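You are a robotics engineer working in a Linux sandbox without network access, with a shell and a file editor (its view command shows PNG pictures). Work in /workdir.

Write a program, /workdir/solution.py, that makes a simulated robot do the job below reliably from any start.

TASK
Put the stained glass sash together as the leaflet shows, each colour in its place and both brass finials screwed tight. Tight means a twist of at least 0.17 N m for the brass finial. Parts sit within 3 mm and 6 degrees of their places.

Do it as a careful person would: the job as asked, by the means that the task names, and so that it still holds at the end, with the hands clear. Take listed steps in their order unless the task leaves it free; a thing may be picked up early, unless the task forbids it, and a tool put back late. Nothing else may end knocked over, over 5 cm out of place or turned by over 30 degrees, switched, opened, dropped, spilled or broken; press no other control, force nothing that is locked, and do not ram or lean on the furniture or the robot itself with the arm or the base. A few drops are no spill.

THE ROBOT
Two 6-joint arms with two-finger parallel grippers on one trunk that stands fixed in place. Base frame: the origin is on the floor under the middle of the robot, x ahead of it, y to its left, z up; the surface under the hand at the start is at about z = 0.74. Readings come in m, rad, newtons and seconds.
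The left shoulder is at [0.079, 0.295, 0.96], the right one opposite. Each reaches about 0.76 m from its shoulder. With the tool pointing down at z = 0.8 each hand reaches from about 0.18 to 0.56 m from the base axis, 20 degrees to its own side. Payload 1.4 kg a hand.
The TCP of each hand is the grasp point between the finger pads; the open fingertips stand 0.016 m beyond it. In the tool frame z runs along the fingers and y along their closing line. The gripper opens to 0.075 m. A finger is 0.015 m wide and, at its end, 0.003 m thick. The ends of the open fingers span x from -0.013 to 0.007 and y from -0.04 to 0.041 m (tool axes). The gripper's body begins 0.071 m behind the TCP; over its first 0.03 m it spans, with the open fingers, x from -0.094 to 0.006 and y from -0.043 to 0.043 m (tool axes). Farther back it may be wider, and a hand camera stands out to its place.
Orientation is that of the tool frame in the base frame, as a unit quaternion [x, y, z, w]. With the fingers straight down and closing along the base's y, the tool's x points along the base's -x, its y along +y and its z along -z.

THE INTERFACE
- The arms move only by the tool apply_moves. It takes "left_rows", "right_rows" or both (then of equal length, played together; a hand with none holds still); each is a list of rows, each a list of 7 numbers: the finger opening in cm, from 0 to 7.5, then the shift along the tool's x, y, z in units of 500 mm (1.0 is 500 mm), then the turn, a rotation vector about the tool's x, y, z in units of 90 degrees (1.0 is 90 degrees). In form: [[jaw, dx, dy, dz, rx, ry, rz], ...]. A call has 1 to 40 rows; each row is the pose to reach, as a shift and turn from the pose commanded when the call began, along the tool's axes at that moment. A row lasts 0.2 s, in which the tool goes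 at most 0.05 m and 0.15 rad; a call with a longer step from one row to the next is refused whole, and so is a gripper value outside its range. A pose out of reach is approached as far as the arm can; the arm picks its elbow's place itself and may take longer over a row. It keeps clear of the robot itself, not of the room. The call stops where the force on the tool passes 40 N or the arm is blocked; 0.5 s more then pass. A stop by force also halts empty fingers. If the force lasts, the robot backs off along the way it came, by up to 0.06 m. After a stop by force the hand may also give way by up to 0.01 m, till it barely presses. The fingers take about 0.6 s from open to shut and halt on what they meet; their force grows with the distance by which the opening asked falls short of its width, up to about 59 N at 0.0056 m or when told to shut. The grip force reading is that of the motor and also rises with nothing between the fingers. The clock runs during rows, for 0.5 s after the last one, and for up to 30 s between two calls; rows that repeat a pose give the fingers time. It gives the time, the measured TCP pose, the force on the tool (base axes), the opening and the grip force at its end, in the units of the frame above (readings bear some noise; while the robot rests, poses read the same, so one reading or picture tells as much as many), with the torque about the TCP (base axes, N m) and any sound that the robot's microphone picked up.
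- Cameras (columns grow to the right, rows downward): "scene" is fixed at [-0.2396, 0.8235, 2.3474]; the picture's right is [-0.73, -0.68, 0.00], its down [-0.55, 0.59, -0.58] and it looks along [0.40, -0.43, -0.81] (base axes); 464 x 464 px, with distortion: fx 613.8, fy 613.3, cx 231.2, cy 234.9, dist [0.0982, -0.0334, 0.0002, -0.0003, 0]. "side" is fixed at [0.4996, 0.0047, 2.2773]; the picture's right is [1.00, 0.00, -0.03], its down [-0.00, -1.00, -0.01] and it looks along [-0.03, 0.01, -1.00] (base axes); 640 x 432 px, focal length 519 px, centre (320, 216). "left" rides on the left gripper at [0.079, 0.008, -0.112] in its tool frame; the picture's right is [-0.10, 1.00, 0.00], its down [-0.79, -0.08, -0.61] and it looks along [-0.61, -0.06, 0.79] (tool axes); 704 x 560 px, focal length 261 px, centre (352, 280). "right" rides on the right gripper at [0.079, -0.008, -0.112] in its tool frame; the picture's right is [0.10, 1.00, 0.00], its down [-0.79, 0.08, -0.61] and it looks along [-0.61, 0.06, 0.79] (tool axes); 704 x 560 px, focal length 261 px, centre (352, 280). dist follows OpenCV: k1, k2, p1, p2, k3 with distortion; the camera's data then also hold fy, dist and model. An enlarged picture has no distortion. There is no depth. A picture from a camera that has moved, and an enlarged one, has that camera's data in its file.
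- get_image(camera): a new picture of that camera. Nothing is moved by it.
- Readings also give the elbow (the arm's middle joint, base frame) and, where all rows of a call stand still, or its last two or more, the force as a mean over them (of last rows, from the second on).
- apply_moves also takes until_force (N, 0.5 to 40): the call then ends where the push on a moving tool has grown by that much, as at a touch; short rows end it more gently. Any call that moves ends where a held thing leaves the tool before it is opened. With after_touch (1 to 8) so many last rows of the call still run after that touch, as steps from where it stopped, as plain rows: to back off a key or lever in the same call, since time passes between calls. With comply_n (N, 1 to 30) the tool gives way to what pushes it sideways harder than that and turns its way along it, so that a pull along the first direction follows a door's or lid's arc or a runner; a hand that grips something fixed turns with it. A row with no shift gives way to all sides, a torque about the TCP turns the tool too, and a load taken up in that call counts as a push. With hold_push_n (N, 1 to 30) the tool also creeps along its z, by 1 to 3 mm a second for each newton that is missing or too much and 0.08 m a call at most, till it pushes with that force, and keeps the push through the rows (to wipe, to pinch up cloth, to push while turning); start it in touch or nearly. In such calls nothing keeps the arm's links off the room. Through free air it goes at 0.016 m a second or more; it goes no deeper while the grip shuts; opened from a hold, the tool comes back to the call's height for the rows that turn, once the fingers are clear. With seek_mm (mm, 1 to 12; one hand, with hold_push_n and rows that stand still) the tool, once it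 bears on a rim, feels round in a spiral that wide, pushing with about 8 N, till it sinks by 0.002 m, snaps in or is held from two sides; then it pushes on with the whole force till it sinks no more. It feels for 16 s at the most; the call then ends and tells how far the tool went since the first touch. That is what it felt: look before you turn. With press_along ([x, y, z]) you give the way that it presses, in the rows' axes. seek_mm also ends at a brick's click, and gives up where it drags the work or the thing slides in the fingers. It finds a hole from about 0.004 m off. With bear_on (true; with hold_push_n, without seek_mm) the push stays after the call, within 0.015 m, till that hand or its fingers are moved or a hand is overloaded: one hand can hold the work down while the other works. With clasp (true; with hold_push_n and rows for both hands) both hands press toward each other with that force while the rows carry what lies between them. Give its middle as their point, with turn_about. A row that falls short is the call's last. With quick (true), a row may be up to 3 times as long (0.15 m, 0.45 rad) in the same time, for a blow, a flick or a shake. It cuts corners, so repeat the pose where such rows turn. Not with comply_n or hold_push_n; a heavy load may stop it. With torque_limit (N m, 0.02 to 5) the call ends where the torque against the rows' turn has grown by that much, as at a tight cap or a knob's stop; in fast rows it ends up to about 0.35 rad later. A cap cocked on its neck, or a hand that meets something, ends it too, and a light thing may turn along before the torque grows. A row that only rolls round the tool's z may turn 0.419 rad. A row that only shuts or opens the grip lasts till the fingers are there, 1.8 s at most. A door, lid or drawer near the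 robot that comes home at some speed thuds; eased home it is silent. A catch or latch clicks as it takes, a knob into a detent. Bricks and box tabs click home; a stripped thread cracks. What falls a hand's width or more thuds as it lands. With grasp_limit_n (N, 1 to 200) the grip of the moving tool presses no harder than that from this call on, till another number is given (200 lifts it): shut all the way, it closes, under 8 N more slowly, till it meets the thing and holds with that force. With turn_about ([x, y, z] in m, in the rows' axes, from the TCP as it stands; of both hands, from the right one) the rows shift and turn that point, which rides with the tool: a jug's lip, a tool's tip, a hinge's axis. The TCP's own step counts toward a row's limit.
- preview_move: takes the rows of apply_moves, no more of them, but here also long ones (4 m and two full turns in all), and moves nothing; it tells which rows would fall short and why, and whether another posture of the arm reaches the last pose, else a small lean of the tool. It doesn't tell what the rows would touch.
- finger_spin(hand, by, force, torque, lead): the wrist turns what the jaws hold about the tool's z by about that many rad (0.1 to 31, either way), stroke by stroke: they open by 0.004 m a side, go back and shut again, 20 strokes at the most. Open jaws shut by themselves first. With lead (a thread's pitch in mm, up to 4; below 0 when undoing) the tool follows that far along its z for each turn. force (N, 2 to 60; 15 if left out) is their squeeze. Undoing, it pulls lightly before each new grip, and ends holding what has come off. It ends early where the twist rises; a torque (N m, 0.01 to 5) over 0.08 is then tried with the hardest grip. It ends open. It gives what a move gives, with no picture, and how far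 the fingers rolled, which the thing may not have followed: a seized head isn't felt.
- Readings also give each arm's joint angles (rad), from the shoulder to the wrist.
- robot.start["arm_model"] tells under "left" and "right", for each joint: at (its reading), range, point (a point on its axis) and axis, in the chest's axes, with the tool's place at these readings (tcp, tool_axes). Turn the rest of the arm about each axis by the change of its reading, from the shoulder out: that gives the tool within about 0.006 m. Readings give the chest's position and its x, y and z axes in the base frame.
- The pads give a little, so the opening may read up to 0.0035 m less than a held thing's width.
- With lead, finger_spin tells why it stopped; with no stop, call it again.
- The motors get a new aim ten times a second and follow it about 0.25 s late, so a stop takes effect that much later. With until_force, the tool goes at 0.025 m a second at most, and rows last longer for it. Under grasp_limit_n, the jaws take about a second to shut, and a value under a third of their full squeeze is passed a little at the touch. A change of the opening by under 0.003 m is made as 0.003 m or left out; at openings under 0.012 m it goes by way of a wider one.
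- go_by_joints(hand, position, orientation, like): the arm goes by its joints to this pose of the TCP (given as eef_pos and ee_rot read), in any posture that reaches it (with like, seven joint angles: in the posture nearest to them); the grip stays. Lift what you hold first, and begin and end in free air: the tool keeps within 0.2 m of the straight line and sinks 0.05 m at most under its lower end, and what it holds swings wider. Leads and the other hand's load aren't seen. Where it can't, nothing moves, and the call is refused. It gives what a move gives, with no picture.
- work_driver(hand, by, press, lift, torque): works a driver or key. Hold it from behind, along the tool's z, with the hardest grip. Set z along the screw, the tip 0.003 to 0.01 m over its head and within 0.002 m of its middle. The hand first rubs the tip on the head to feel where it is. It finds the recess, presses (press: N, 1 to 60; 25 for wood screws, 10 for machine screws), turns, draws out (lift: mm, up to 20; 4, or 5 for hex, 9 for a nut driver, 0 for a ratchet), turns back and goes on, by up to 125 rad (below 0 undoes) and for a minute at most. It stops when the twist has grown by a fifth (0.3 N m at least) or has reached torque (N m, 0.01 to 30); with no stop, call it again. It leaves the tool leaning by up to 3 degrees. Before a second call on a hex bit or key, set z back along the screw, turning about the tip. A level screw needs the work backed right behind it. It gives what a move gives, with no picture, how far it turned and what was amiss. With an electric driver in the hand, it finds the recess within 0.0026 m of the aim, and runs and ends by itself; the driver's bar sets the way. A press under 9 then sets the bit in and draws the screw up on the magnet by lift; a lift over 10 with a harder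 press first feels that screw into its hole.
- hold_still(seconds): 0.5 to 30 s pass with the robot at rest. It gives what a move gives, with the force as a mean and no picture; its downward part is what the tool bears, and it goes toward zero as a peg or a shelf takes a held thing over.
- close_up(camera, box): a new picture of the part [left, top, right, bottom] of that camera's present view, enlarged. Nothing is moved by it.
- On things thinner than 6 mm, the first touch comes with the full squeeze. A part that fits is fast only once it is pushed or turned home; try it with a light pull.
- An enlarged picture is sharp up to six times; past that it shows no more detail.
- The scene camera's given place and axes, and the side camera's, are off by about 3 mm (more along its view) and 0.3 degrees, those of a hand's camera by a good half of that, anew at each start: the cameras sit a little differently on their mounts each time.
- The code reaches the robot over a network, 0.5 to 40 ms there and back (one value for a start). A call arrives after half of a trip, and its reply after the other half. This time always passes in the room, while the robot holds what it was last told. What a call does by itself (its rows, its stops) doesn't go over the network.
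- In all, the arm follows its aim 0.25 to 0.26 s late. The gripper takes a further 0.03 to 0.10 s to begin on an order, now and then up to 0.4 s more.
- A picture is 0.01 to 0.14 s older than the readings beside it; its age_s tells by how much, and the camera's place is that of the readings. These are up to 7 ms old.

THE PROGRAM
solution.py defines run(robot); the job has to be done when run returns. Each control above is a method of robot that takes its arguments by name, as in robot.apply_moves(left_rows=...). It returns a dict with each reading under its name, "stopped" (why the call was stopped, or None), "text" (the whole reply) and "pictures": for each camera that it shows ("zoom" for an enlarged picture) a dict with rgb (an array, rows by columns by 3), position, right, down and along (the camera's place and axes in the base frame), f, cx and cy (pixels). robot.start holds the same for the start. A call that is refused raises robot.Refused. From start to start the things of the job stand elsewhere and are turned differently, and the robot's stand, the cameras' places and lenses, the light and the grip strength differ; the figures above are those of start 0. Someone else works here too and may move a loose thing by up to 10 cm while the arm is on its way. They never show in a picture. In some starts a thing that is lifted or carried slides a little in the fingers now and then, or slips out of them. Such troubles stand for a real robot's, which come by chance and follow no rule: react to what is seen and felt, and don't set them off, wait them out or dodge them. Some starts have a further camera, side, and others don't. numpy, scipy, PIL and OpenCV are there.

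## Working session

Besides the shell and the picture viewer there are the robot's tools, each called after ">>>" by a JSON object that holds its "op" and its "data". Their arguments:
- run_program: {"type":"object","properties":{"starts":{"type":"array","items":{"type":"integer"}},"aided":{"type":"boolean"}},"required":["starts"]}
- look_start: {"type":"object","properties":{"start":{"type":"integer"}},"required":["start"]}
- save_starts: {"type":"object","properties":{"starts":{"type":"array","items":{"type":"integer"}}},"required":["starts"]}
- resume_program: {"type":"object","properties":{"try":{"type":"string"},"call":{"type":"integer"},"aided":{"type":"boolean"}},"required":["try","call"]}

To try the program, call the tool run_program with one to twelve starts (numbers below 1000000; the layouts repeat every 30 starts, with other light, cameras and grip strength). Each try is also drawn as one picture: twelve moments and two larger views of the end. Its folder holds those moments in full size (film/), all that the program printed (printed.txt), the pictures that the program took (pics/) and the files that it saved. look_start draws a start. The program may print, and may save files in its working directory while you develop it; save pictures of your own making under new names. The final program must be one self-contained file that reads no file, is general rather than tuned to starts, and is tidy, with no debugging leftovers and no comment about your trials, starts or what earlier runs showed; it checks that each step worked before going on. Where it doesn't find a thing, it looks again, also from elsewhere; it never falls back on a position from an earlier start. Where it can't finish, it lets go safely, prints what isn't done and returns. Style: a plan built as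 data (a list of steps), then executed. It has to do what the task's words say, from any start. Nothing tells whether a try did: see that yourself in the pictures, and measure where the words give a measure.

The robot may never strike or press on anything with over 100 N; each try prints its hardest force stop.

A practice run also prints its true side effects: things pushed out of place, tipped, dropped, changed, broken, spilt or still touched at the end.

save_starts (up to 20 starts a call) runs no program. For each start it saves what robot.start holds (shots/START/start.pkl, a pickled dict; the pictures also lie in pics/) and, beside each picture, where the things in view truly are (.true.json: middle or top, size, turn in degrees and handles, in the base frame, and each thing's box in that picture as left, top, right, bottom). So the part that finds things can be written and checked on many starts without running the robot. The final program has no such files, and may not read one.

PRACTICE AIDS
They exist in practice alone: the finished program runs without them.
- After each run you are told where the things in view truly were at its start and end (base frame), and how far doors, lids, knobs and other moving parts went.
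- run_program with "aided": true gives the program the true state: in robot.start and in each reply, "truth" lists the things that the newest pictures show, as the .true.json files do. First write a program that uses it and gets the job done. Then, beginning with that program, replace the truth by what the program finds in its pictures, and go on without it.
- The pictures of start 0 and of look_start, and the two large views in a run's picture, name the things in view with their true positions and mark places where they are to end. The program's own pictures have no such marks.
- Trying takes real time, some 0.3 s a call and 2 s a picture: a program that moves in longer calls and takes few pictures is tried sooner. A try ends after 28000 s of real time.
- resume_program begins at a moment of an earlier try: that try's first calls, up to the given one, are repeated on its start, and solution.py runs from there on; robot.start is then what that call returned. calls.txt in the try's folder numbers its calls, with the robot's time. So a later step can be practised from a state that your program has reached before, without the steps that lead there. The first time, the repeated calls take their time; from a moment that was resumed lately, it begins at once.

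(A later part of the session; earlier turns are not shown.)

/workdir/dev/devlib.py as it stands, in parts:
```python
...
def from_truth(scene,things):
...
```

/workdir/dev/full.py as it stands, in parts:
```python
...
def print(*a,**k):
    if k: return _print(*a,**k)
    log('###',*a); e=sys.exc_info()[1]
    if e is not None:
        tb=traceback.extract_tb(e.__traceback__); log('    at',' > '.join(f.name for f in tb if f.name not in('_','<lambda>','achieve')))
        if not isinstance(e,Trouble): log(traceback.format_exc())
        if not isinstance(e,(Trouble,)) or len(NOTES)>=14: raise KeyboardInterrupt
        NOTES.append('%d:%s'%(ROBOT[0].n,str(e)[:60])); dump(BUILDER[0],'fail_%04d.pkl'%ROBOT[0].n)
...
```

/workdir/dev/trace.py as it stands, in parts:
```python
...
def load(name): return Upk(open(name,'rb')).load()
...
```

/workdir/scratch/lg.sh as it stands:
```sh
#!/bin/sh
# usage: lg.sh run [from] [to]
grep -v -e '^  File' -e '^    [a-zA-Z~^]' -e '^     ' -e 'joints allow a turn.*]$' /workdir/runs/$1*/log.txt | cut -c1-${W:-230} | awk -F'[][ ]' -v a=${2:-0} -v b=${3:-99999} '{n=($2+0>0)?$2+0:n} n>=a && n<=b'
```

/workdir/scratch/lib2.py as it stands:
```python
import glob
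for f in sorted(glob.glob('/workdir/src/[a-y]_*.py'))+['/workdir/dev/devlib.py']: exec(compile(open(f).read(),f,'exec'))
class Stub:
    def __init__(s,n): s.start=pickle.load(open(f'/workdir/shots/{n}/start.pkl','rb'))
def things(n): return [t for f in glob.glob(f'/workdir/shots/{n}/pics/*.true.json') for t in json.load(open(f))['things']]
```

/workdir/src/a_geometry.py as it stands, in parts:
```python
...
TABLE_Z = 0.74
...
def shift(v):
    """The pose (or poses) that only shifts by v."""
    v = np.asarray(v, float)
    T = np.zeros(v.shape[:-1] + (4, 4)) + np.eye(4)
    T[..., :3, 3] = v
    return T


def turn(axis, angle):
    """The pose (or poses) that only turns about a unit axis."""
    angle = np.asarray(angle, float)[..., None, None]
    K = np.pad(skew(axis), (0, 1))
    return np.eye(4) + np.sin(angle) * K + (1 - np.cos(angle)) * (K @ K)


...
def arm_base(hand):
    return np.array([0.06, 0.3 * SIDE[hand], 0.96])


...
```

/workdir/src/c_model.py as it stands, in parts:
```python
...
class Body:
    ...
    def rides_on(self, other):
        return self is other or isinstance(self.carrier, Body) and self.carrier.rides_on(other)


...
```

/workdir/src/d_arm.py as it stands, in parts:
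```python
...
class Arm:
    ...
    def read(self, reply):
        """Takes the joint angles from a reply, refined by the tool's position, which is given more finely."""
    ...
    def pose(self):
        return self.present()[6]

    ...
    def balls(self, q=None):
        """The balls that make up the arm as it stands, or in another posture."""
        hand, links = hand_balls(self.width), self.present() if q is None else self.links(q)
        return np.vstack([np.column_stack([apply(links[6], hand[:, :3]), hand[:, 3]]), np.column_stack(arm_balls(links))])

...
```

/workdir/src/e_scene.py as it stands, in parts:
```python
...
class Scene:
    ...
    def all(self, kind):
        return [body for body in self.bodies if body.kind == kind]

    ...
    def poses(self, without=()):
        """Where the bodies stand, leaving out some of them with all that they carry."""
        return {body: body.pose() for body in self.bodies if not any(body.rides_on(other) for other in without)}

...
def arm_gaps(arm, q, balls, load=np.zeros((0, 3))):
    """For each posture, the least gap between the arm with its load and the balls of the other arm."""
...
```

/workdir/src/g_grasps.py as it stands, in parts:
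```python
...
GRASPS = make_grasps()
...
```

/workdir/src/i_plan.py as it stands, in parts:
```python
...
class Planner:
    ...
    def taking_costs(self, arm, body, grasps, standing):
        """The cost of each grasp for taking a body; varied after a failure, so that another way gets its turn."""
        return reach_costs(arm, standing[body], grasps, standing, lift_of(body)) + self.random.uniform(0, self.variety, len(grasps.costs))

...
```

```bash
cd /workdir; cat scratch/lib3.py scratch/p1.py scratch/sub.py dev/devlib.py; ls runs/021_start68 | head -60; nproc; free -m; ps aux | head -20
```

```text
exec(open('/workdir/scratch/lib2.py').read()); os.makedirs('/tmp/mock',exist_ok=True); os.chdir('/tmp/mock')
exec(compile(open('/workdir/dev/trace.py').read(),'trace','exec'))
class Dummy: n=0;t=0
ROBOT[0]=Dummy()
exec(open('/workdir/scratch/lib2.py').read())
def xy(T): return '(%.0f,%.0f,%.0f)'%(T[0,3]*100,T[1,3]*100,np.degrees(np.arctan2(T[1,1],T[0,1]))-90)
falls={}
for s in map(int,sys.argv[1:]):
    sc=Scene(Stub(s)); from_truth(sc,things(s)); P=Planner(sc); P.falls=falls; now=sc.poses(); t=time.time()
    for site in itertools.islice(P.sites(now),5):
        moves,bad=P.preparation(site,P.jobs(STEPS,now),now,{})
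        print(s,'site',xy(site),'bad',bad,'%.0fs'%(time.time()-t),' '.join(f"{m.body.kind[:3]}{m.arm.hand[0].upper()}{'~'*int(m.grasp.rough)}{'!'*int(m.body.kind=='frame' and m.grasp.widths<.025)}{'^'*int(m.body.kind=='finial' and not is_lying(m.goal))}" for m in moves),flush=True)
        if not bad: break
if len(sys.argv)==2:
    for st,f in falls.items(): print(st.kind,st.x,np.isfinite(f).sum(),f.min())
def sub(f,a,b,c=1):
    f='/workdir/'+f; s=open(f).read(); assert a in s,(f,a); open(f,'w').write(s.replace(a,b) if c==0 else s.replace(a,b,c))
import pickle,time,json,glob,os,sys
np.set_printoptions(precision=2, suppress=True, linewidth=200)
def from_truth(scene,things):
    th={(t['name'],tuple(t['centre'])):t for t in things}
    racks=[]
    for t in th.values():
        T=shift([*t['centre'][:2],TABLE_Z])@turn(Z,t['yaw']*DEG)
        k={'sash frame':'frame','cross bar':'cross bar','head rail':'head rail','yellow pane':'rack','brass finial':'finial'}.get(t['name'])
        if k=='finial': T=T@shift([-.016,0,.012])@turn(Y,np.pi/2)
        if k: scene.add(k,None,T,table_doubt(T,1,1 if k!='finial' else 5))
    U=[t for t in th.values() if t['name']=='upright bar']
    T=shift([*np.mean([t['centre'][:2] for t in U],0),TABLE_Z])@turn(Z,U[0]['yaw']*DEG); blk=scene.add('block',None,T,table_doubt(T,1,1))
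    for s in (-1,1): scene.add('upright',blk,shift([0,s*.035,.006]),doubt([.5,.5,.2],[.5,.5,1]))
    for t in th.values():
        if t['name'].endswith(' pane'):
            r=min(scene.all('rack'),key=lambda r:np.linalg.norm(r.centre()-t['centre'])); y=apply(inverse(r.pose()),[t['centre']])[0,1]
            scene.add(t['name'],r,shift([0,round(y/.06)*.06,.006]),doubt([1,.4,.2],[1.5,.1,.5]))
def overlay(scene,view,name=None,bodies=None):
    im=np.clip(255*(view.rgb/255)**0.8,0,255).astype(np.uint8).copy()
    for b in bodies or scene.bodies:
        o=Outline(view,b,scene,True)
        if len(o.rows)<3: continue
        o.probe(FINEST); o.evidence(np.zeros(6))
        for p,w,sg in zip(o.pixels,o.weights,o.signed): cv2.circle(im,(int(p[0]*16),int(p[1]*16)),12,((0,255,0) if sg else (0,255,255)) if w>.25 else (255,0,255),-1,cv2.LINE_AA,4)
    if name: cv2.imwrite(name,im[...,::-1],[cv2.IMWRITE_JPEG_QUALITY,88] if name.endswith('jpg') else [])
    return im
def tw(T): t=as_twist(T); return np.r_[t[:3]/MM,t[3:]/DEG]
calls.txt
fail_0738.pkl
fail_0752.pkl
fail_0769.pkl
fail_0786.pkl
fail_0789.pkl
fail_0826.pkl
fail_0848.pkl
fail_0849.pkl
fail_0850.pkl
fail_0851.pkl
fail_0852.pkl
fail_0853.pkl
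fail_0854.pkl
fail_0855.pkl
film
film.png
loc_0738.pkl
loc_0752.pkl
loc_0789.pkl
loc_0791.pkl
log.txt
o0738_0.jpg
o0738_1.jpg
o0752_0.jpg
o0752_1.jpg
o0789_0.jpg
o0789_1.jpg
o0791_0.jpg
o0791_1.jpg
pics
printed.txt
solution.py
state_0000.pkl
state_0056.pkl
state_0132.pkl
state_0160.pkl
state_0188.pkl
state_0221.pkl
state_0258.pkl
state_0296.pkl
state_0333.pkl
state_0367.pkl
state_0401.pkl
state_0436.pkl
state_0475.pkl
state_0545.pkl
state_0584.pkl
state_0617.pkl
state_0706.pkl
state_0748.pkl
v0003.jpg
v0020.jpg
v0032.jpg
v0041.jpg
v0047.jpg
v0052.jpg
v0054.jpg
v0056.jpg
v0793.jpg
2
               total        used        free      shared  buff/cache   available
Mem:            3984         342        3454          13         420        3642
Swap:              0           0           0
USER       PID %CPU %MEM    VSZ   RSS TTY      STAT START   TIME COMMAND
root         1  0.2  0.3  66184 13688 ?        S<Ll Dec28   0:57 /process_api --firecracker-init --addr 0.0.0.0:2024 --max-ws-buffer-size 32768 --block-local-connections --log-vsock-port 5002 --control-vsock-port 5001 --listen-vsock-port 2024 --tcp-readiness-only --auth-required
root         2  0.0  0.0      0     0 ?        S    Dec28   0:00 [kthreadd]
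root         3  0.0  0.0      0     0 ?        S    Dec28   0:00 [pool_workqueue_release]
root         4  0.0  0.0      0     0 ?        I<   Dec28   0:00 [kworker/R-rcu_gp]
root         5  0.0  0.0      0     0 ?        I<   Dec28   0:00 [kworker/R-sync_wq]
root         6  0.0  0.0      0     0 ?        I<   Dec28   0:00 [kworker/R-kvfree_rcu_reclaim]
root         7  0.0  0.0      0     0 ?        I<   Dec28   0:00 [kworker/R-slub_flushwq]
root         8  0.0  0.0      0     0 ?        I<   Dec28   0:00 [kworker/R-netns]
root        10  0.0  0.0      0     0 ?        I<   Dec28   0:00 [kworker/0:0H-kblockd]
root        13  0.0  0.0      0     0 ?        I<   Dec28   0:00 [kworker/R-mm_percpu_wq]
root        14  0.0  0.0      0     0 ?        S    Dec28   0:00 [ksoftirqd/0]
root        15  0.0  0.0      0     0 ?        I    Dec28   0:01 [rcu_preempt]
root        16  0.0  0.0      0     0 ?        S    Dec28   0:00 [rcu_exp_par_gp_kthread_worker/0]
root        17  0.0  0.0      0     0 ?        S    Dec28   0:00 [rcu_exp_gp_kthread_worker]
root        18  0.0  0.0      0     0 ?        S    Dec28   0:00 [migration/0]
root        19  0.0  0.0      0     0 ?        I<   Dec28   0:00 [kworker/R-vmap_drain]
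root        20  0.0  0.0      0     0 ?        I<   Dec28   0:00 [kworker/R-vmap_drain_helpers]
root        21  0.0  0.0      0     0 ?        S    Dec28   0:00 [cpuhp/0]
root        22  0.0  0.0      0     0 ?        S    Dec28   0:00 [cpuhp/1]
```

```bash
cd /workdir; W=330 sh scratch/lg.sh 021_start68 706 795 | cut -c1-330; cat scratch/lib2.py
```

```text
[706 1105s w2124] TASK 16 put on the finial at 136 mm
[706 1105s w2124] take finial left hand grasp [  -1.    0.   20. -180.    0.    0.]  at [42.2 42.3 75.6]
[710 1117s w2134]   look l finial 0.43 d[-0.1 -0.2 -0.  -0.   0.   0.2]
[712 1119s w2136]   look l finial 0.39 d[-0.2  0.4 -0.  -0.   0.   0.2]
[715 1121s w2138]   settle 2 [ 1.45 -1.14 -0.36] -> [ 0.05 -1.18 -0.14] [-0.17  0.01 -0.13]
[716 1122s w2139]   width 23.7 force 58
[721 1131s w2156]   look lr finial 0.40 d[ 0.1 -0.  -0.1  0.3  0.2 -0. ]; frame 0.61 d[-0.8  0.2 -0.   0.  -0.   0.1]
[722 1134s w2161]   settle 1 [ -0.21   0.43 -15.36] -> [-0.29 -0.32  1.19] [-0.48 -0.49 -0.18]
[724 1134s w2163]   look lr finial 0.38 d[-0.2 -0.1  0.4 -0.3 -0.5  0.1]; frame 0.55 d[ 0.2  0.1 -0.  -0.   0.  -0.1]
[728 1138s w2168]   settle 4 [ 0.01  0.   -2.55] -> [ 2.02 -0.43  0.63] [-0.34 -0.42  0.04]
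[730 1140s w2171]   enter True (1.2 0.0 14.4) (-0.4 -0.2 13.8) (-0.5 -0.1 13.4) (-1.3 1.6 14.4) (0.3 0.4 10.7) (0.1 -0.2 7.3) [-0.1 -0.   0.1]
[733 1143s w2178]   lower True G(0.2 -0.5 5.0) G(0.4 -0.3 5.0) P(0.4 -0.2 5.0) [-0.1 -0.1 -0.1]
[738 1146s w2188]   LOST lr finial 0.13/0.14/0.14 d[0. 0. 0. 0. 0. 0.]
[738 1146s w2188] ### Couldn't put on the finial at 136 mm yet: the finial isn't where it was.
[738 1146s w2188]     at install > locate
[742 1154s w2203]   look lr frame 0.59 d[-0.1  0.1  0.  -0.  -0.  -0.2]
[743 1157s w2205]    ! apply_moves left hand out of reach, approached as far as the arm can: row 5 (row 5: the arm would meet the other arm; short by 0.016 m and 0.017 rad)
[746 1159s w2213]   look lr finial 0.11/0.46 d[-0.3  0.   5.6  0.1 -0.2  0.1]
[748 1159s w2216]   look lr finial 0.31 d[ 0.2  0.1 -0.3  0.1  0.1  0.2]
[748 1159s w2216] TASK 17 tighten the finial at 136 mm
[752 1168s w2229]   LOST lr finial 0.50/0.50/0.50 d[0. 0. 0. 0. 0. 0.]; frame -1.00/-1.00/-1.00 d[0. 0. 0. 0. 0. 0.]
[752 1168s w2229] ### Couldn't tighten the finial at 136 mm yet: the frame isn't where it was.
[752 1168s w2229]     at tighten > screw > locate
[754 1173s w2232]    ! apply_moves left hand out of reach, approached as far as the arm can: row 6 (row 6: joint 4, 6 at its end (1 is at the shoulder); short by 0.004 m and 0.0 rad)
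[755 1174s w2234]    ! apply_moves left hand out of reach, approached as far as the arm can: row 2 (row 2: joint 4 at its end (1 is at the shoulder); short by 0.021 m and 0.035 rad)
[758 1176s w2242]   look lr frame 0.63 d[-0.   0.6 -0.   0.   0.  -0.1]
[759 1179s w2244]    ! apply_moves left hand out of reach, approached as far as the arm can: row 2 (row 2: joint 4, 6 at its end (1 is at the shoulder); short by 0.008 m and 0.157 rad)
[761 1179s w2247]   look lr finial 0.43 d[ 0.2 -0.   0.3 -0.1 -0.2  0. ]; frame 0.56 d[-0.3 -0.1 -0.   0.  -0.   0. ]
[762 1180s w2248]    ! apply_moves left hand out of reach, approached as far as the arm can: row 1 (row 1: joint 4, 6 at its end (1 is at the shoulder); short by 0.02 m and 0.017 rad)
[763 1181s w2248]    ! apply_moves left hand out of reach, approached as far as the arm can: row 1 (row 1: joint 4, 6 at its end (1 is at the shoulder); short by 0.019 m and 0.017 rad)
[765 1190s w2268]    ! apply_moves left hand out of reach, approached as far as the arm can: row 3 (row 3: joint 6 at its end (1 is at the shoulder); short by 0.024 m and 0.035 rad)
[766 1191s w2270]    ! apply_moves left hand out of reach, approached as far as the arm can: row 2 (row 2: joint 6 at its end (1 is at the shoulder); short by 0.02 m and 0.017 rad)
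[767 1192s w2271]    ! apply_moves left hand out of reach, approached as far as the arm can: row 2 (row 2: joint 4, 6 at its end (1 is at the shoulder); short by 0.009 m and 0.0 rad)
[768 1199s w2278]   settle 6 [-55.34  72.64  14.27] -> [-45.37  82.24  40.09] [ 6.47 -2.33  1.16]
[769 1201s w2283] ### Couldn't tighten the finial at 136 mm yet: the fingers didn't close on the finial.
[769 1201s w2283]     at tighten > screw > twist
[771 1204s w2284]    ! apply_moves left hand out of reach, approached as far as the arm can: row 4 (row 4: joint 4, 6 at its end (1 is at the shoulder); short by 0.02 m and 0.017 rad)
[772 1205s w2287]    ! apply_moves left hand out of reach, approached as far as the arm can: row 1 (row 1: joint 4, 6 at its end (1 is at the shoulder); short by 0.019 m and 0.017 rad)
[774 1205s w2289]   look lr finial 0.46 d[ 0.4  0.1  0.1  0.1 -0.1  0.1]; frame 0.60 d[ 0.1  0.9 -0.   0.   0.   0. ]
[775 1206s w2290]    ! apply_moves left hand out of reach, approached as far as the arm can: row 1 (row 1: joint 4, 6 at its end (1 is at the shoulder); short by 0.025 m and 0.017 rad)
[776 1207s w2291]    ! apply_moves left hand out of reach, approached as far as the arm can: row 1 (row 1: joint 4, 6 at its end (1 is at the shoulder); short by 0.024 m and 0.017 rad)
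[779 1231s w2327]    ! apply_moves heard: thud
[780 1234s w2329]    ! apply_moves left hand out of reach, approached as far as the arm can: row 14 (row 14: joint 6 at its end (1 is at the shoulder); short by 0.004 m and 0.017 rad)
[783 1247s w2338]    ! apply_moves left hand out of reach, approached as far as the arm can: row 2 (row 2: joint 4 at its end (1 is at the shoulder); short by 0.019 m and 0.017 rad)
[785 1252s w2342]    ! apply_moves left hand out of reach, approached as far as the arm can: row 3 (row 3: joint 4 at its end (1 is at the shoulder); short by 0.008 m and 0.0 rad)
[785 1252s w2342]   settle 10 [-92.84 137.47  47.42] -> [-74.83  44.35 -43.75] [ 5.14  0.42 -0.68]
[786 1255s w2343] ### Couldn't tighten the finial at 136 mm yet: the fingers didn't close on the finial.
[786 1255s w2343]     at tighten > screw > twist
[787 1256s w2344]    ! apply_moves left hand out of reach, approached as far as the arm can: row 1 (row 1: joint 4 at its end (1 is at the shoulder); short by 0.023 m and 0.017 rad)
[789 1256s w2349]   LOST lr finial 0.02/0.02/0.02 d[0. 0. 0. 0. 0. 0.]; frame 0.02/0.04/0.03 d[0. 0. 0. 0. 0. 0.]
[789 1256s w2349] ### Couldn't tighten the finial at 136 mm yet: the frame isn't where it was.
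[789 1256s w2349]     at tighten > screw > locate
[791 1256s w2365]   LOST lr frame 0.04/0.05/0.08 d[0. 0. 0. 0. 0. 0.]
[792 1265s w2371]    ! apply_moves left hand out of reach, approached as far as the arm can: row 1 (row 1: joint 4 at its end (1 is at the shoulder); short by 0.021 m and 0.017 rad)
[793 1265s w2371]  overview left hand 0.67 ['frame']
[795 1270s w2377]  overview right hand 0.64 ['frame']
import glob
for f in sorted(glob.glob('/workdir/src/[a-y]_*.py'))+['/workdir/dev/devlib.py']: exec(compile(open(f).read(),f,'exec'))
class Stub:
    def __init__(s,n): s.start=pickle.load(open(f'/workdir/shots/{n}/start.pkl','rb'))
def things(n): return [t for f in glob.glob(f'/workdir/shots/{n}/pics/*.true.json') for t in json.load(open(f))['things']]
```

```bash
cd /workdir; grep -h "out of reach\|other arm" runs/021_*/log.txt | cut -c1-420 | head -20; grep -h '   !' runs/021_*/log.txt | cut -d'!' -f2 | sed 's/[-0-9.]\+/N/g' | cut -c1-170 | sort | uniq -c | sort -rn | head -30
```

```text
[125 287s w1416]    ! apply_moves left hand out of reach, approached as far as the arm can: row 27 (row 27: the arm would meet the other arm; short by 0.008 m and 0.0 rad)
[126 292s w1423]    ! apply_moves left hand out of reach, approached as far as the arm can: row 19 (row 19: the arm would meet the other arm; short by 0.003 m and 0.0 rad)
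[128 303s w1438]    ! apply_moves left hand out of reach, approached as far as the arm can: row 23 (row 23: the arm would meet the other arm; short by 0.003 m and 0.0 rad)
[131 306s w1442]    ! apply_moves left hand out of reach, approached as far as the arm can: row 2 (row 2: the arm can't take that pose from this posture; short by 0.022 m and 0.017 rad)
[133 308s w1446]    ! apply_moves left hand out of reach, approached as far as the arm can: row 1 (row 1: the arm can't take that pose from this posture; short by 0.01 m and 0.017 rad)
[134 338s w1738]    ! apply_moves left hand out of reach, approached as far as the arm can: row 1 (row 1: the arm would meet the other arm; short by 0.04 m and 0.035 rad)
[743 1157s w2205]    ! apply_moves left hand out of reach, approached as far as the arm can: row 5 (row 5: the arm would meet the other arm; short by 0.016 m and 0.017 rad)
[754 1173s w2232]    ! apply_moves left hand out of reach, approached as far as the arm can: row 6 (row 6: joint 4, 6 at its end (1 is at the shoulder); short by 0.004 m and 0.0 rad)
[755 1174s w2234]    ! apply_moves left hand out of reach, approached as far as the arm can: row 2 (row 2: joint 4 at its end (1 is at the shoulder); short by 0.021 m and 0.035 rad)
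[759 1179s w2244]    ! apply_moves left hand out of reach, approached as far as the arm can: row 2 (row 2: joint 4, 6 at its end (1 is at the shoulder); short by 0.008 m and 0.157 rad)
[762 1180s w2248]    ! apply_moves left hand out of reach, approached as far as the arm can: row 1 (row 1: joint 4, 6 at its end (1 is at the shoulder); short by 0.02 m and 0.017 rad)
[763 1181s w2248]    ! apply_moves left hand out of reach, approached as far as the arm can: row 1 (row 1: joint 4, 6 at its end (1 is at the shoulder); short by 0.019 m and 0.017 rad)
[765 1190s w2268]    ! apply_moves left hand out of reach, approached as far as the arm can: row 3 (row 3: joint 6 at its end (1 is at the shoulder); short by 0.024 m and 0.035 rad)
[766 1191s w2270]    ! apply_moves left hand out of reach, approached as far as the arm can: row 2 (row 2: joint 6 at its end (1 is at the shoulder); short by 0.02 m and 0.017 rad)
[767 1192s w2271]    ! apply_moves left hand out of reach, approached as far as the arm can: row 2 (row 2: joint 4, 6 at its end (1 is at the shoulder); short by 0.009 m and 0.0 rad)
[771 1204s w2284]    ! apply_moves left hand out of reach, approached as far as the arm can: row 4 (row 4: joint 4, 6 at its end (1 is at the shoulder); short by 0.02 m and 0.017 rad)
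[772 1205s w2287]    ! apply_moves left hand out of reach, approached as far as the arm can: row 1 (row 1: joint 4, 6 at its end (1 is at the shoulder); short by 0.019 m and 0.017 rad)
[775 1206s w2290]    ! apply_moves left hand out of reach, approached as far as the arm can: row 1 (row 1: joint 4, 6 at its end (1 is at the shoulder); short by 0.025 m and 0.017 rad)
[776 1207s w2291]    ! apply_moves left hand out of reach, approached as far as the arm can: row 1 (row 1: joint 4, 6 at its end (1 is at the shoulder); short by 0.024 m and 0.017 rad)
[780 1234s w2329]    ! apply_moves left hand out of reach, approached as far as the arm can: row 14 (row 14: joint 6 at its end (1 is at the shoulder); short by 0.004 m and 0.017 rad)
     20  apply_moves left hand out of reach, approached as far as the arm can: row N (row N: joint N at its end (N is at the shoulder); short by N m and N rad)
     12  apply_moves left hand out of reach, approached as far as the arm can: row N (row N: joint N, N at its end (N is at the shoulder); short by N m and N rad)
     10  apply_moves stopped in row N (right hand): the torque grew by the amount asked; the commanded pose is now the measured one
      5  apply_moves left hand out of reach, approached as far as the arm can: row N (row N: the arm would meet the other arm; short by N m and N rad)
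      3  apply_moves stopped in row N (left hand): the torque grew by the amount asked; the commanded pose is now the measured one
      2  apply_moves left hand out of reach, approached as far as the arm can: row N (row N: the arm can't take that pose from this posture; short by N m and N rad)
      1  apply_moves heard: thud
```

```bash
cd /workdir; sed -n '740,746p' runs/021_start68/calls.txt | cut -c1-300; cat > scratch/q1.py <<'E'
exec(open('/workdir/scratch/lib3.py').read())
for f in ['/workdir/runs/021_start68/state_0748.pkl','/workdir/runs/021_start68/fail_0738.pkl']+sorted(glob.glob('/workdir/runs/021_start65/fail_*.pkl')):
    W=load(f); a,b=W.arms
    print(f[-20:],a.q,b.q,'aim',a.aim-a.q,'gap',arm_gaps(a,a.q[None],b.balls()),a.pose()[:3,3],b.pose()[:3,3])
E
OMP_NUM_THREADS=1 python scratch/q1.py; W=260 sh scratch/lg.sh 021_start65 100 140
```

```text
740 1153.7 s apply_moves
741 1153.7 s get_image
742 1153.7 s get_image
743 1156.9 s apply_moves
744 1159.3 s apply_moves
745 1159.3 s close_up
746 1159.3 s close_up
art68/state_0748.pkl [0.54 0.32 1.19 1.39 1.68 1.15] [ 1.4   0.22  1.66  0.42  2.28 -0.36] aim [-0.03 -0.2   0.16 -0.01  0.03 -0.02] gap [0.04] [0.38 0.07 1.05] [0.25 0.11 1.04]
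tart68/fail_0738.pkl [0.45 0.47 1.22 1.49 1.58 1.1 ] [ 1.09 -0.35  2.23  0.22  1.83  0.15] aim [ 0.    0.01 -0.01 -0.    0.01 -0.  ] gap [0.08] [0.37 0.1  0.99] [ 0.26 -0.    1.03]
tart65/fail_0108.pkl [-0.87  0.57  1.87  0.43  0.94 -1.13] [ 0.71  0.55  2.18  0.57  2.15 -1.28] aim [-0.01 -0.02 -0.01  0.01 -0.01 -0.01] gap [0.39] [0.38 0.57 0.8 ] [ 0.35 -0.22  0.81]
tart65/fail_0132.pkl [0.26 1.12 0.32 1.44 1.72 0.43] [ 1.17  1.34  0.8  -0.3   1.13 -0.98] aim [ 0.02 -0.25  0.44 -0.17  0.02  0.01] gap [0.04] [0.57 0.16 0.93] [0.33 0.39 0.84]
tart65/fail_0133.pkl [0.26 1.11 0.32 1.43 1.72 0.43] [ 1.17  1.34  0.8  -0.3   1.13 -0.98] aim [ 0.37 -0.39  0.55 -0.07 -0.02  0.2 ] gap [0.04] [0.57 0.16 0.93] [0.33 0.39 0.84]
tart65/fail_0134.pkl [0.25 1.11 0.34 1.42 1.72 0.44] [ 1.16  1.34  0.8  -0.3   1.13 -0.98] aim [-0.86 -1.23  0.97  0.04 -0.16 -0.44] gap [0.04] [0.57 0.16 0.92] [0.33 0.39 0.84]
tart65/fail_0135.pkl [0.25 1.11 0.34 1.42 1.72 0.44] [ 1.16  1.34  0.8  -0.3   1.13 -0.98] aim [-0.86 -1.23  0.97  0.04 -0.16 -0.44] gap [0.04] [0.57 0.16 0.92] [0.33 0.39 0.84]
tart65/fail_0136.pkl [0.25 1.11 0.34 1.42 1.72 0.44] [ 1.16  1.34  0.8  -0.3   1.13 -0.98] aim [-0.86 -1.23  0.97  0.04 -0.16 -0.44] gap [0.04] [0.57 0.16 0.92] [0.33 0.39 0.84]
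tart65/fail_0137.pkl [0.25 1.11 0.34 1.42 1.72 0.44] [ 1.16  1.34  0.8  -0.3   1.13 -0.98] aim [-0.86 -1.23  0.97  0.04 -0.16 -0.44] gap [0.04] [0.57 0.16 0.92] [0.33 0.39 0.84]
tart65/fail_0138.pkl [0.25 1.11 0.34 1.42 1.72 0.44] [ 1.16  1.34  0.8  -0.3   1.13 -0.98] aim [-0.86 -1.23  0.97  0.04 -0.16 -0.44] gap [0.04] [0.57 0.16 0.92] [0.33 0.39 0.84]
tart65/fail_0139.pkl [0.25 1.11 0.34 1.42 1.72 0.44] [ 1.16  1.34  0.8  -0.3   1.13 -0.98] aim [-0.86 -1.23  0.97  0.04 -0.16 -0.44] gap [0.04] [0.57 0.16 0.92] [0.33 0.39 0.84]
tart65/fail_0140.pkl [0.25 1.11 0.34 1.42 1.72 0.44] [ 1.16  1.34  0.8  -0.3   1.13 -0.98] aim [-0.86 -1.23  0.97  0.04 -0.16 -0.44] gap [0.04] [0.57 0.16 0.92] [0.33 0.39 0.84]
tart65/fail_0141.pkl [0.25 1.11 0.34 1.42 1.72 0.44] [ 1.16  1.34  0.8  -0.3   1.13 -0.98] aim [-0.86 -1.23  0.97  0.04 -0.16 -0.44] gap [0.04] [0.57 0.16 0.92] [0.33 0.39 0.84]
tart65/fail_0142.pkl [0.25 1.11 0.34 1.42 1.72 0.44] [ 1.16  1.34  0.8  -0.3   1.13 -0.98] aim [-0.86 -1.23  0.97  0.04 -0.16 -0.44] gap [0.04] [0.57 0.16 0.92] [0.33 0.39 0.84]
tart65/fail_0143.pkl [0.25 1.11 0.34 1.42 1.72 0.44] [ 1.16  1.34  0.8  -0.3   1.13 -0.98] aim [-0.86 -1.23  0.97  0.04 -0.16 -0.44] gap [0.04] [0.57 0.16 0.92] [0.33 0.39 0.84]
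tart65/fail_0144.pkl [0.25 1.11 0.34 1.42 1.72 0.44] [ 1.16  1.34  0.8  -0.3   1.13 -0.98] aim [-0.86 -1.23  0.97  0.04 -0.16 -0.44] gap [0.04] [0.57 0.16 0.92] [0.33 0.39 0.84]
[102 219s w1105]   look l finial 0.11/0.15/0.20 d[  4.5  -0.    3.1  -1.8 -12.5  -0.1]
[108 228s w1119]   LOST l finial 0.04/0.05/0.03 d[0. 0. 0. 0. 0. 0.]
[108 228s w1119] ### Couldn't bring the frame and the parts in reach yet: the finial isn't where it was.
[108 228s w1119]     at prepare > carry > set_down > locate
[112 235s w1129]   LOST lr finial 0.04/0.02/0.02 d[0. 0. 0. 0. 0. 0.]
[114 239s w1135]  overview left hand 0.53 ['finial']
[117 239s w1141]   prove finial True [39. 56.] 44
[117 239s w1171] site (33,1,90) bad 1 11s fraL
[117 239s w1204] site (35,-0,90) bad 1 11s croR fraR
[117 239s w1234] site (35,2,90) bad 1 11s fraL
[117 239s w1262] site (38,-0,90) bad 1 11s croR fraL
[117 239s w1292] site (35,1,80) bad 1 11s croR fraL
[117 239s w1319] site (35,-1,80) bad 1 11s croR fraL
[117 239s w1346] site (37,1,-260) bad 1 11s croR fraR
[117 239s w1375] site (35,-1,-260) bad 1 11s fraR
[117 239s w1375] CARRY frame to (33,1,90)
[117 239s w1375] take frame left hand grasp [134.   0. 140. 116. 116. -21.]  at [51.7  0.2 83.8]
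[119 274s w1398]   look l frame 0.66 d[ 0.1 -0.3  0.  -0.  -0.   0.1]
[121 276s w1401]   look l frame 0.62 d[-0.9 -0.7  0.   0.  -0.  -0.2]
[122 277s w1402]   settle 0 [0.08 0.05 0.29] -> [0.08 0.05 0.29] [ 0.29  0.06 -0.01]
[123 278s w1403]   width 26.9 force 50
[125 287s w1416]    ! apply_moves left hand out of reach, approached as far as the arm can: row 27 (row 27: the arm would meet the other arm; short by 0.008 m and 0.0 rad)
[126 292s w1423]    ! apply_moves left hand out of reach, approached as far as the arm can: row 19 (row 19: the arm would meet the other arm; short by 0.003 m and 0.0 rad)
[128 303s w1438]    ! apply_moves left hand out of reach, approached as far as the arm can: row 23 (row 23: the arm would meet the other arm; short by 0.003 m and 0.0 rad)
[131 306s w1442]    ! apply_moves left hand out of reach, approached as far as the arm can: row 2 (row 2: the arm can't take that pose from this posture; short by 0.022 m and 0.017 rad)
[132 306s w1445]   LOST l frame -1.00/-1.00/-1.00 d[0. 0. 0. 0. 0. 0.]
[132 306s w1445] ### Couldn't bring the frame and the parts in reach yet: the frame isn't where it was.
[132 306s w1445]     at prepare > carry > set_down > locate
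[133 308s w1446]    ! apply_moves left hand out of reach, approached as far as the arm can: row 1 (row 1: the arm can't take that pose from this posture; short by 0.01 m and 0.017 rad)
[133 308s w1464] ### Couldn't bring the frame and the parts in reach yet: the right hand finds no free way.
[133 308s w1464]     at recover > refind > watch_any > watch > travel > find_path
[133 308s w1497] site (33,1,90) bad 1 13s fraR
[133 308s w1529] site (35,-0,90) bad 1 14s fraR croR
[133 308s w1560] site (35,2,90) bad 1 12s fraL
[133 308s w1571] site (38,-0,90) bad 14 5s 
[133 308s w1603] site (35,1,80) bad 1 13s fraL croR
[133 308s w1638] site (35,1,-260) bad 1 14s fraR croL
[133 308s w1684] site (35,-1,80) bad 1 15s fraL croR
[133 308s w1720] site (35,-1,-260) bad 1 15s fraR
[133 308s w1720] CARRY frame to (33,1,90)
[133 308s w1720] take frame right hand grasp [-134.    0.  140.  116.  116.  -21.]  at [44.9  2.8 83.8]
[134 338s w1738]    ! apply_moves left hand out of reach, approached as far as the arm can: row 1 (row 1: the arm would meet the other arm; short by 0.04 m and 0.035 rad)
[134 338s w1764] ### Couldn't bring the frame and the parts in reach yet: the right hand finds no free way.
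[134 338s w1764]     at prepare > carry > take > travel > find_path
[134 338s w1800] site (33,1,90) bad 1 15s fraL
[134 338s w1832] site (35,-0,90) bad 1 15s fraR croL
[134 338s w1866] site (35,2,90) bad 1 15s fraR
[134 338s w1880] site (38,-0,90) bad 14 7s 
[134 338s w1915] site (35,1,80) bad 1 17s fraL croR
[134 338s w1943] site (35,1,-260) bad 1 16s fraR croL
[134 338s w1971] site (35,-1,80) bad 1 16s fraL croL
[134 338s w2000] site (35,-1,-260) bad 1 16s fraR
[134 338s w2000] CARRY frame to (33,1,90)
[134 338s w2000] take frame left hand grasp [134.   0. 140. 116. 116. -21.]  at [44.9  2.8 83.8]
[135 338s w2020] ### Couldn't bring the frame and the parts in reach yet: a move of the left hand was refused: row 7 steps farther than a row can; nothing moved.
[135 338s w2020]     at prepare > carry > take > travel > follow > send > call
[135 338s w2042] site (33,1,90) bad 1 14s fraL
[135 338s w2059] site (35,-0,90) bad 1 14s fraR croR
[135 338s w2077] site (35,2,90) bad 1 14s fraL
[135 338s w2085] site (38,-0,90) bad 14 6s 
[135 338s w2102] site (35,1,80) bad 1 15s fraL croR
[135 338s w2121] site (35,1,-260) bad 1 15s fraR croL
[135 338s w2139] site (35,-1,80) bad 1 14s fraL croR
[135 338s w2155] site (35,-1,-260) bad 1 13s fraR
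[135 338s w2155] CARRY frame to (33,1,90)
[135 338s w2155] take frame left hand grasp [134.   0. 140. 116. 116. -21.]  at [44.9  2.8 83.8]
[136 338s w2176] ### Couldn't bring the frame and the parts in reach yet: a move of the left hand was refused: row 7 steps farther than a row can; nothing moved.
[136 338s w2176]     at prepare > carry > take > travel > follow > send > call
[136 338s w2201] site (33,1,90) bad 1 14s fraR
[136 338s w2232] site (35,-0,90) bad 1 15s fraR croL
[136 338s w2262] site (35,2,90) bad 1 15s fraL
[136 338s w2275] site (38,-0,90) bad 14 7s 
[136 338s w2303] site (35,1,80) bad 1 16s fraL croL
[136 338s w2330] site (35,1,-260) bad 1 15s fraL croL
[136 338s w2356] site (35,-1,80) bad 1 15s fraL croR
[136 338s w2383] site (35,-1,-260) bad 1 14s fraR
[136 338s w2383] CARRY frame to (33,1,90)
[136 338s w2383] take frame right hand grasp [-134.    0.  140.  122.  122.  -11.]  at [44.9  2.8 83.8]
[137 338s w2400] ### Couldn't bring the frame and the parts in reach yet: a move of the left hand was refused: row 8 steps farther than a row can; nothing moved.
[137 338s w2400]     at prepare > carry > take > travel > travel > follow > send > call
[137 338s w2431] site (33,1,90) bad 1 14s fraL
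[137 338s w2465] site (35,-0,90) bad 1 16s fraL croR
[137 338s w2496] site (35,2,90) bad 1 14s fraR
[137 338s w2507] site (38,-0,90) bad 14 6s 
[137 338s w2536] site (35,1,80) bad 1 15s fraL croL
[137 338s w2566] site (35,1,-260) bad 1 16s fraR croL
[137 338s w2598] site (35,-1,80) bad 1 15s fraR croL
[137 338s w2628] site (35,-1,-260) bad 1 15s fraL
[137 338s w2628] CARRY frame to (33,1,90)
[137 338s w2628] take frame left hand grasp [134.   0. 140. 116. 116. -21.]  at [44.9  2.8 83.8]
[138 338s w2648] ### Couldn't bring the frame and the parts in reach yet: a move of the left hand was refused: row 7 steps farther than a row can; nothing moved.
[138 338s w2648]     at prepare > carry > take > travel > follow > send > call
[139 338s w2649] ### Couldn't put the racks back and clear the hands yet: a move of the left hand was refused: row 8 steps farther than a row can; nothing moved.
[139 338s w2649]     at tidy > travel > follow > send > call
[140 338s w2649] ### Couldn't put the racks back and clear the hands yet: a move of the left hand was refused: row 8 steps farther than a row can; nothing moved.
[140 338s w2649]     at tidy > travel > follow > send > call
```

```bash
cd /workdir; cat > scratch/q2.py <<'E'
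exec(open('/workdir/scratch/lib2.py').read())
site=shift([.37,0,TABLE_Z])@turn(Z,np.pi/2)
for s in range(30):
    sc=Scene(Stub(s)); from_truth(sc,things(s)); P=Planner(sc,sc.all('frame')[0]); now=sc.poses()
    out=[]
    for r in sorted(sc.all('rack'),key=lambda r:-r.pose()[1,3]):
        T=r.pose(); arm=sc.arms[0 if T[1,3]>0 else 1]
        panes=sorted([b for b in sc.bodies if b.carrier is r],key=lambda b:b.pose()[0,3])
        st={b:T for b,T in now.items() if b.rides_on(r)}
        ok=''.join('+' if np.isfinite(P.taking_costs(arm,p,GRASPS[p.kind],st)).any() else '-' for p in panes)
        c=P.taking_costs(arm,r,GRASPS['rack'],st)
        out.append('(%.3f %.3f %4.0f) %s far %.3f rackgrasps %3d'%(T[0,3],T[1,3],(np.degrees(np.arctan2(T[1,1],T[0,1]))+90)%180-90,ok,np.linalg.norm(panes[-1].pose()[:2,3]-arm_base(arm.hand)[:2]),np.isfinite(c).sum()))
    print('%2d'%s,' | '.join(out))
E
OMP_NUM_THREADS=1 python scratch/q2.py
```

```text
 0 (0.629 0.299    9) +-- far 0.628 rackgrasps  21 | (0.527 -0.241  -18) +++ far 0.526 rackgrasps  45
 1 (0.368 0.287    0) +++ far 0.368 rackgrasps  72 | (0.431 -0.253  -12) +++ far 0.431 rackgrasps  67
 2 (0.456 0.320  -12) +++ far 0.455 rackgrasps  67 | (0.441 -0.217  -22) +++ far 0.441 rackgrasps  39
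 3 (0.384 0.288    2) +++ far 0.384 rackgrasps  72 | (0.335 -0.248    1) +++ far 0.339 rackgrasps  72
 4 (0.552 0.205    4) ++- far 0.559 rackgrasps  40 | (0.476 -0.287  -15) +++ far 0.474 rackgrasps  64
 5 (0.576 0.307   10) ++- far 0.575 rackgrasps  37 | (0.511 -0.257   -2) +++ far 0.513 rackgrasps  56
 6 (0.487 0.257  -22) +++ far 0.487 rackgrasps  62 | (0.524 -0.296  -17) +++ far 0.522 rackgrasps  53
 7 (0.467 0.273    5) +++ far 0.467 rackgrasps  67 | (0.455 -0.237   17) +++ far 0.459 rackgrasps  67
 8 (0.401 0.226  -10) +++ far 0.409 rackgrasps  72 | (0.461 -0.314    0) +++ far 0.461 rackgrasps  67
 9 (0.499 0.392    1) +++ far 0.508 rackgrasps  59 | (0.592 -0.139    2) +-- far 0.614 rackgrasps  24
10 (0.632 0.214    4) +-- far 0.637 rackgrasps  15 | (0.552 -0.360   29) +++ far 0.545 rackgrasps  20
11 (0.551 0.179    2) ++- far 0.564 rackgrasps  40 | (0.500 -0.410    4) +++ far 0.511 rackgrasps  59
12 (0.433 0.376   -7) +++ far 0.438 rackgrasps  67 | (0.513 -0.184   -1) +++ far 0.526 rackgrasps  51
13 (0.633 0.290    8) +-- far 0.632 rackgrasps  18 | (0.493 -0.262    6) +++ far 0.495 rackgrasps  62
14 (0.580 0.313    6) +-- far 0.580 rackgrasps  36 | (0.506 -0.242   14) +++ far 0.509 rackgrasps  58
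15 (0.530 0.221   -9) ++- far 0.537 rackgrasps  48 | (0.540 -0.287  -22) +++ far 0.536 rackgrasps  43
16 (0.534 0.225   -4) ++- far 0.540 rackgrasps  48 | (0.432 -0.325   28) +++ far 0.425 rackgrasps  46
17 (0.493 0.266  -15) +++ far 0.493 rackgrasps  61 | (0.358 -0.281   13) +++ far 0.358 rackgrasps  72
18 (0.549 0.316   -1) ++- far 0.549 rackgrasps  43 | (0.345 -0.229  -18) +++ far 0.346 rackgrasps  53
19 (0.530 0.254    8) +++ far 0.531 rackgrasps  48 | (0.491 -0.293    3) +++ far 0.491 rackgrasps  65
20 (0.550 0.191  -10) ++- far 0.562 rackgrasps  42 | (0.530 -0.315    0) ++- far 0.530 rackgrasps  49
21 (0.442 0.245    2) +++ far 0.445 rackgrasps  67 | (0.430 -0.256   17) +++ far 0.432 rackgrasps  68
22 (0.468 0.215  -19) +++ far 0.476 rackgrasps  66 | (0.414 -0.289   18) +++ far 0.412 rackgrasps  70
23 (0.433 0.220  -15) +++ far 0.441 rackgrasps  68 | (0.452 -0.303   17) +++ far 0.450 rackgrasps  67
24 (0.460 0.234   -1) +++ far 0.465 rackgrasps  67 | (0.481 -0.358  -16) +++ far 0.484 rackgrasps  65
25 (0.472 0.310   -3) +++ far 0.472 rackgrasps  67 | (0.519 -0.262  -32) +++ far 0.510 rackgrasps  28
26 (0.655 0.138  -16) --- far 0.677 rackgrasps   0 | (0.546 -0.459   -4) ++- far 0.570 rackgrasps  40
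27 (0.418 0.378    9) +++ far 0.426 rackgrasps  71 | (0.497 -0.207   -2) +++ far 0.505 rackgrasps  59
28 (0.524 0.305   -4) ++- far 0.524 rackgrasps  56 | (0.482 -0.183   21) +++ far 0.498 rackgrasps  63
29 (0.466 0.274   -4) +++ far 0.467 rackgrasps  66 | (0.509 -0.257    2) +++ far 0.511 rackgrasps  56
```

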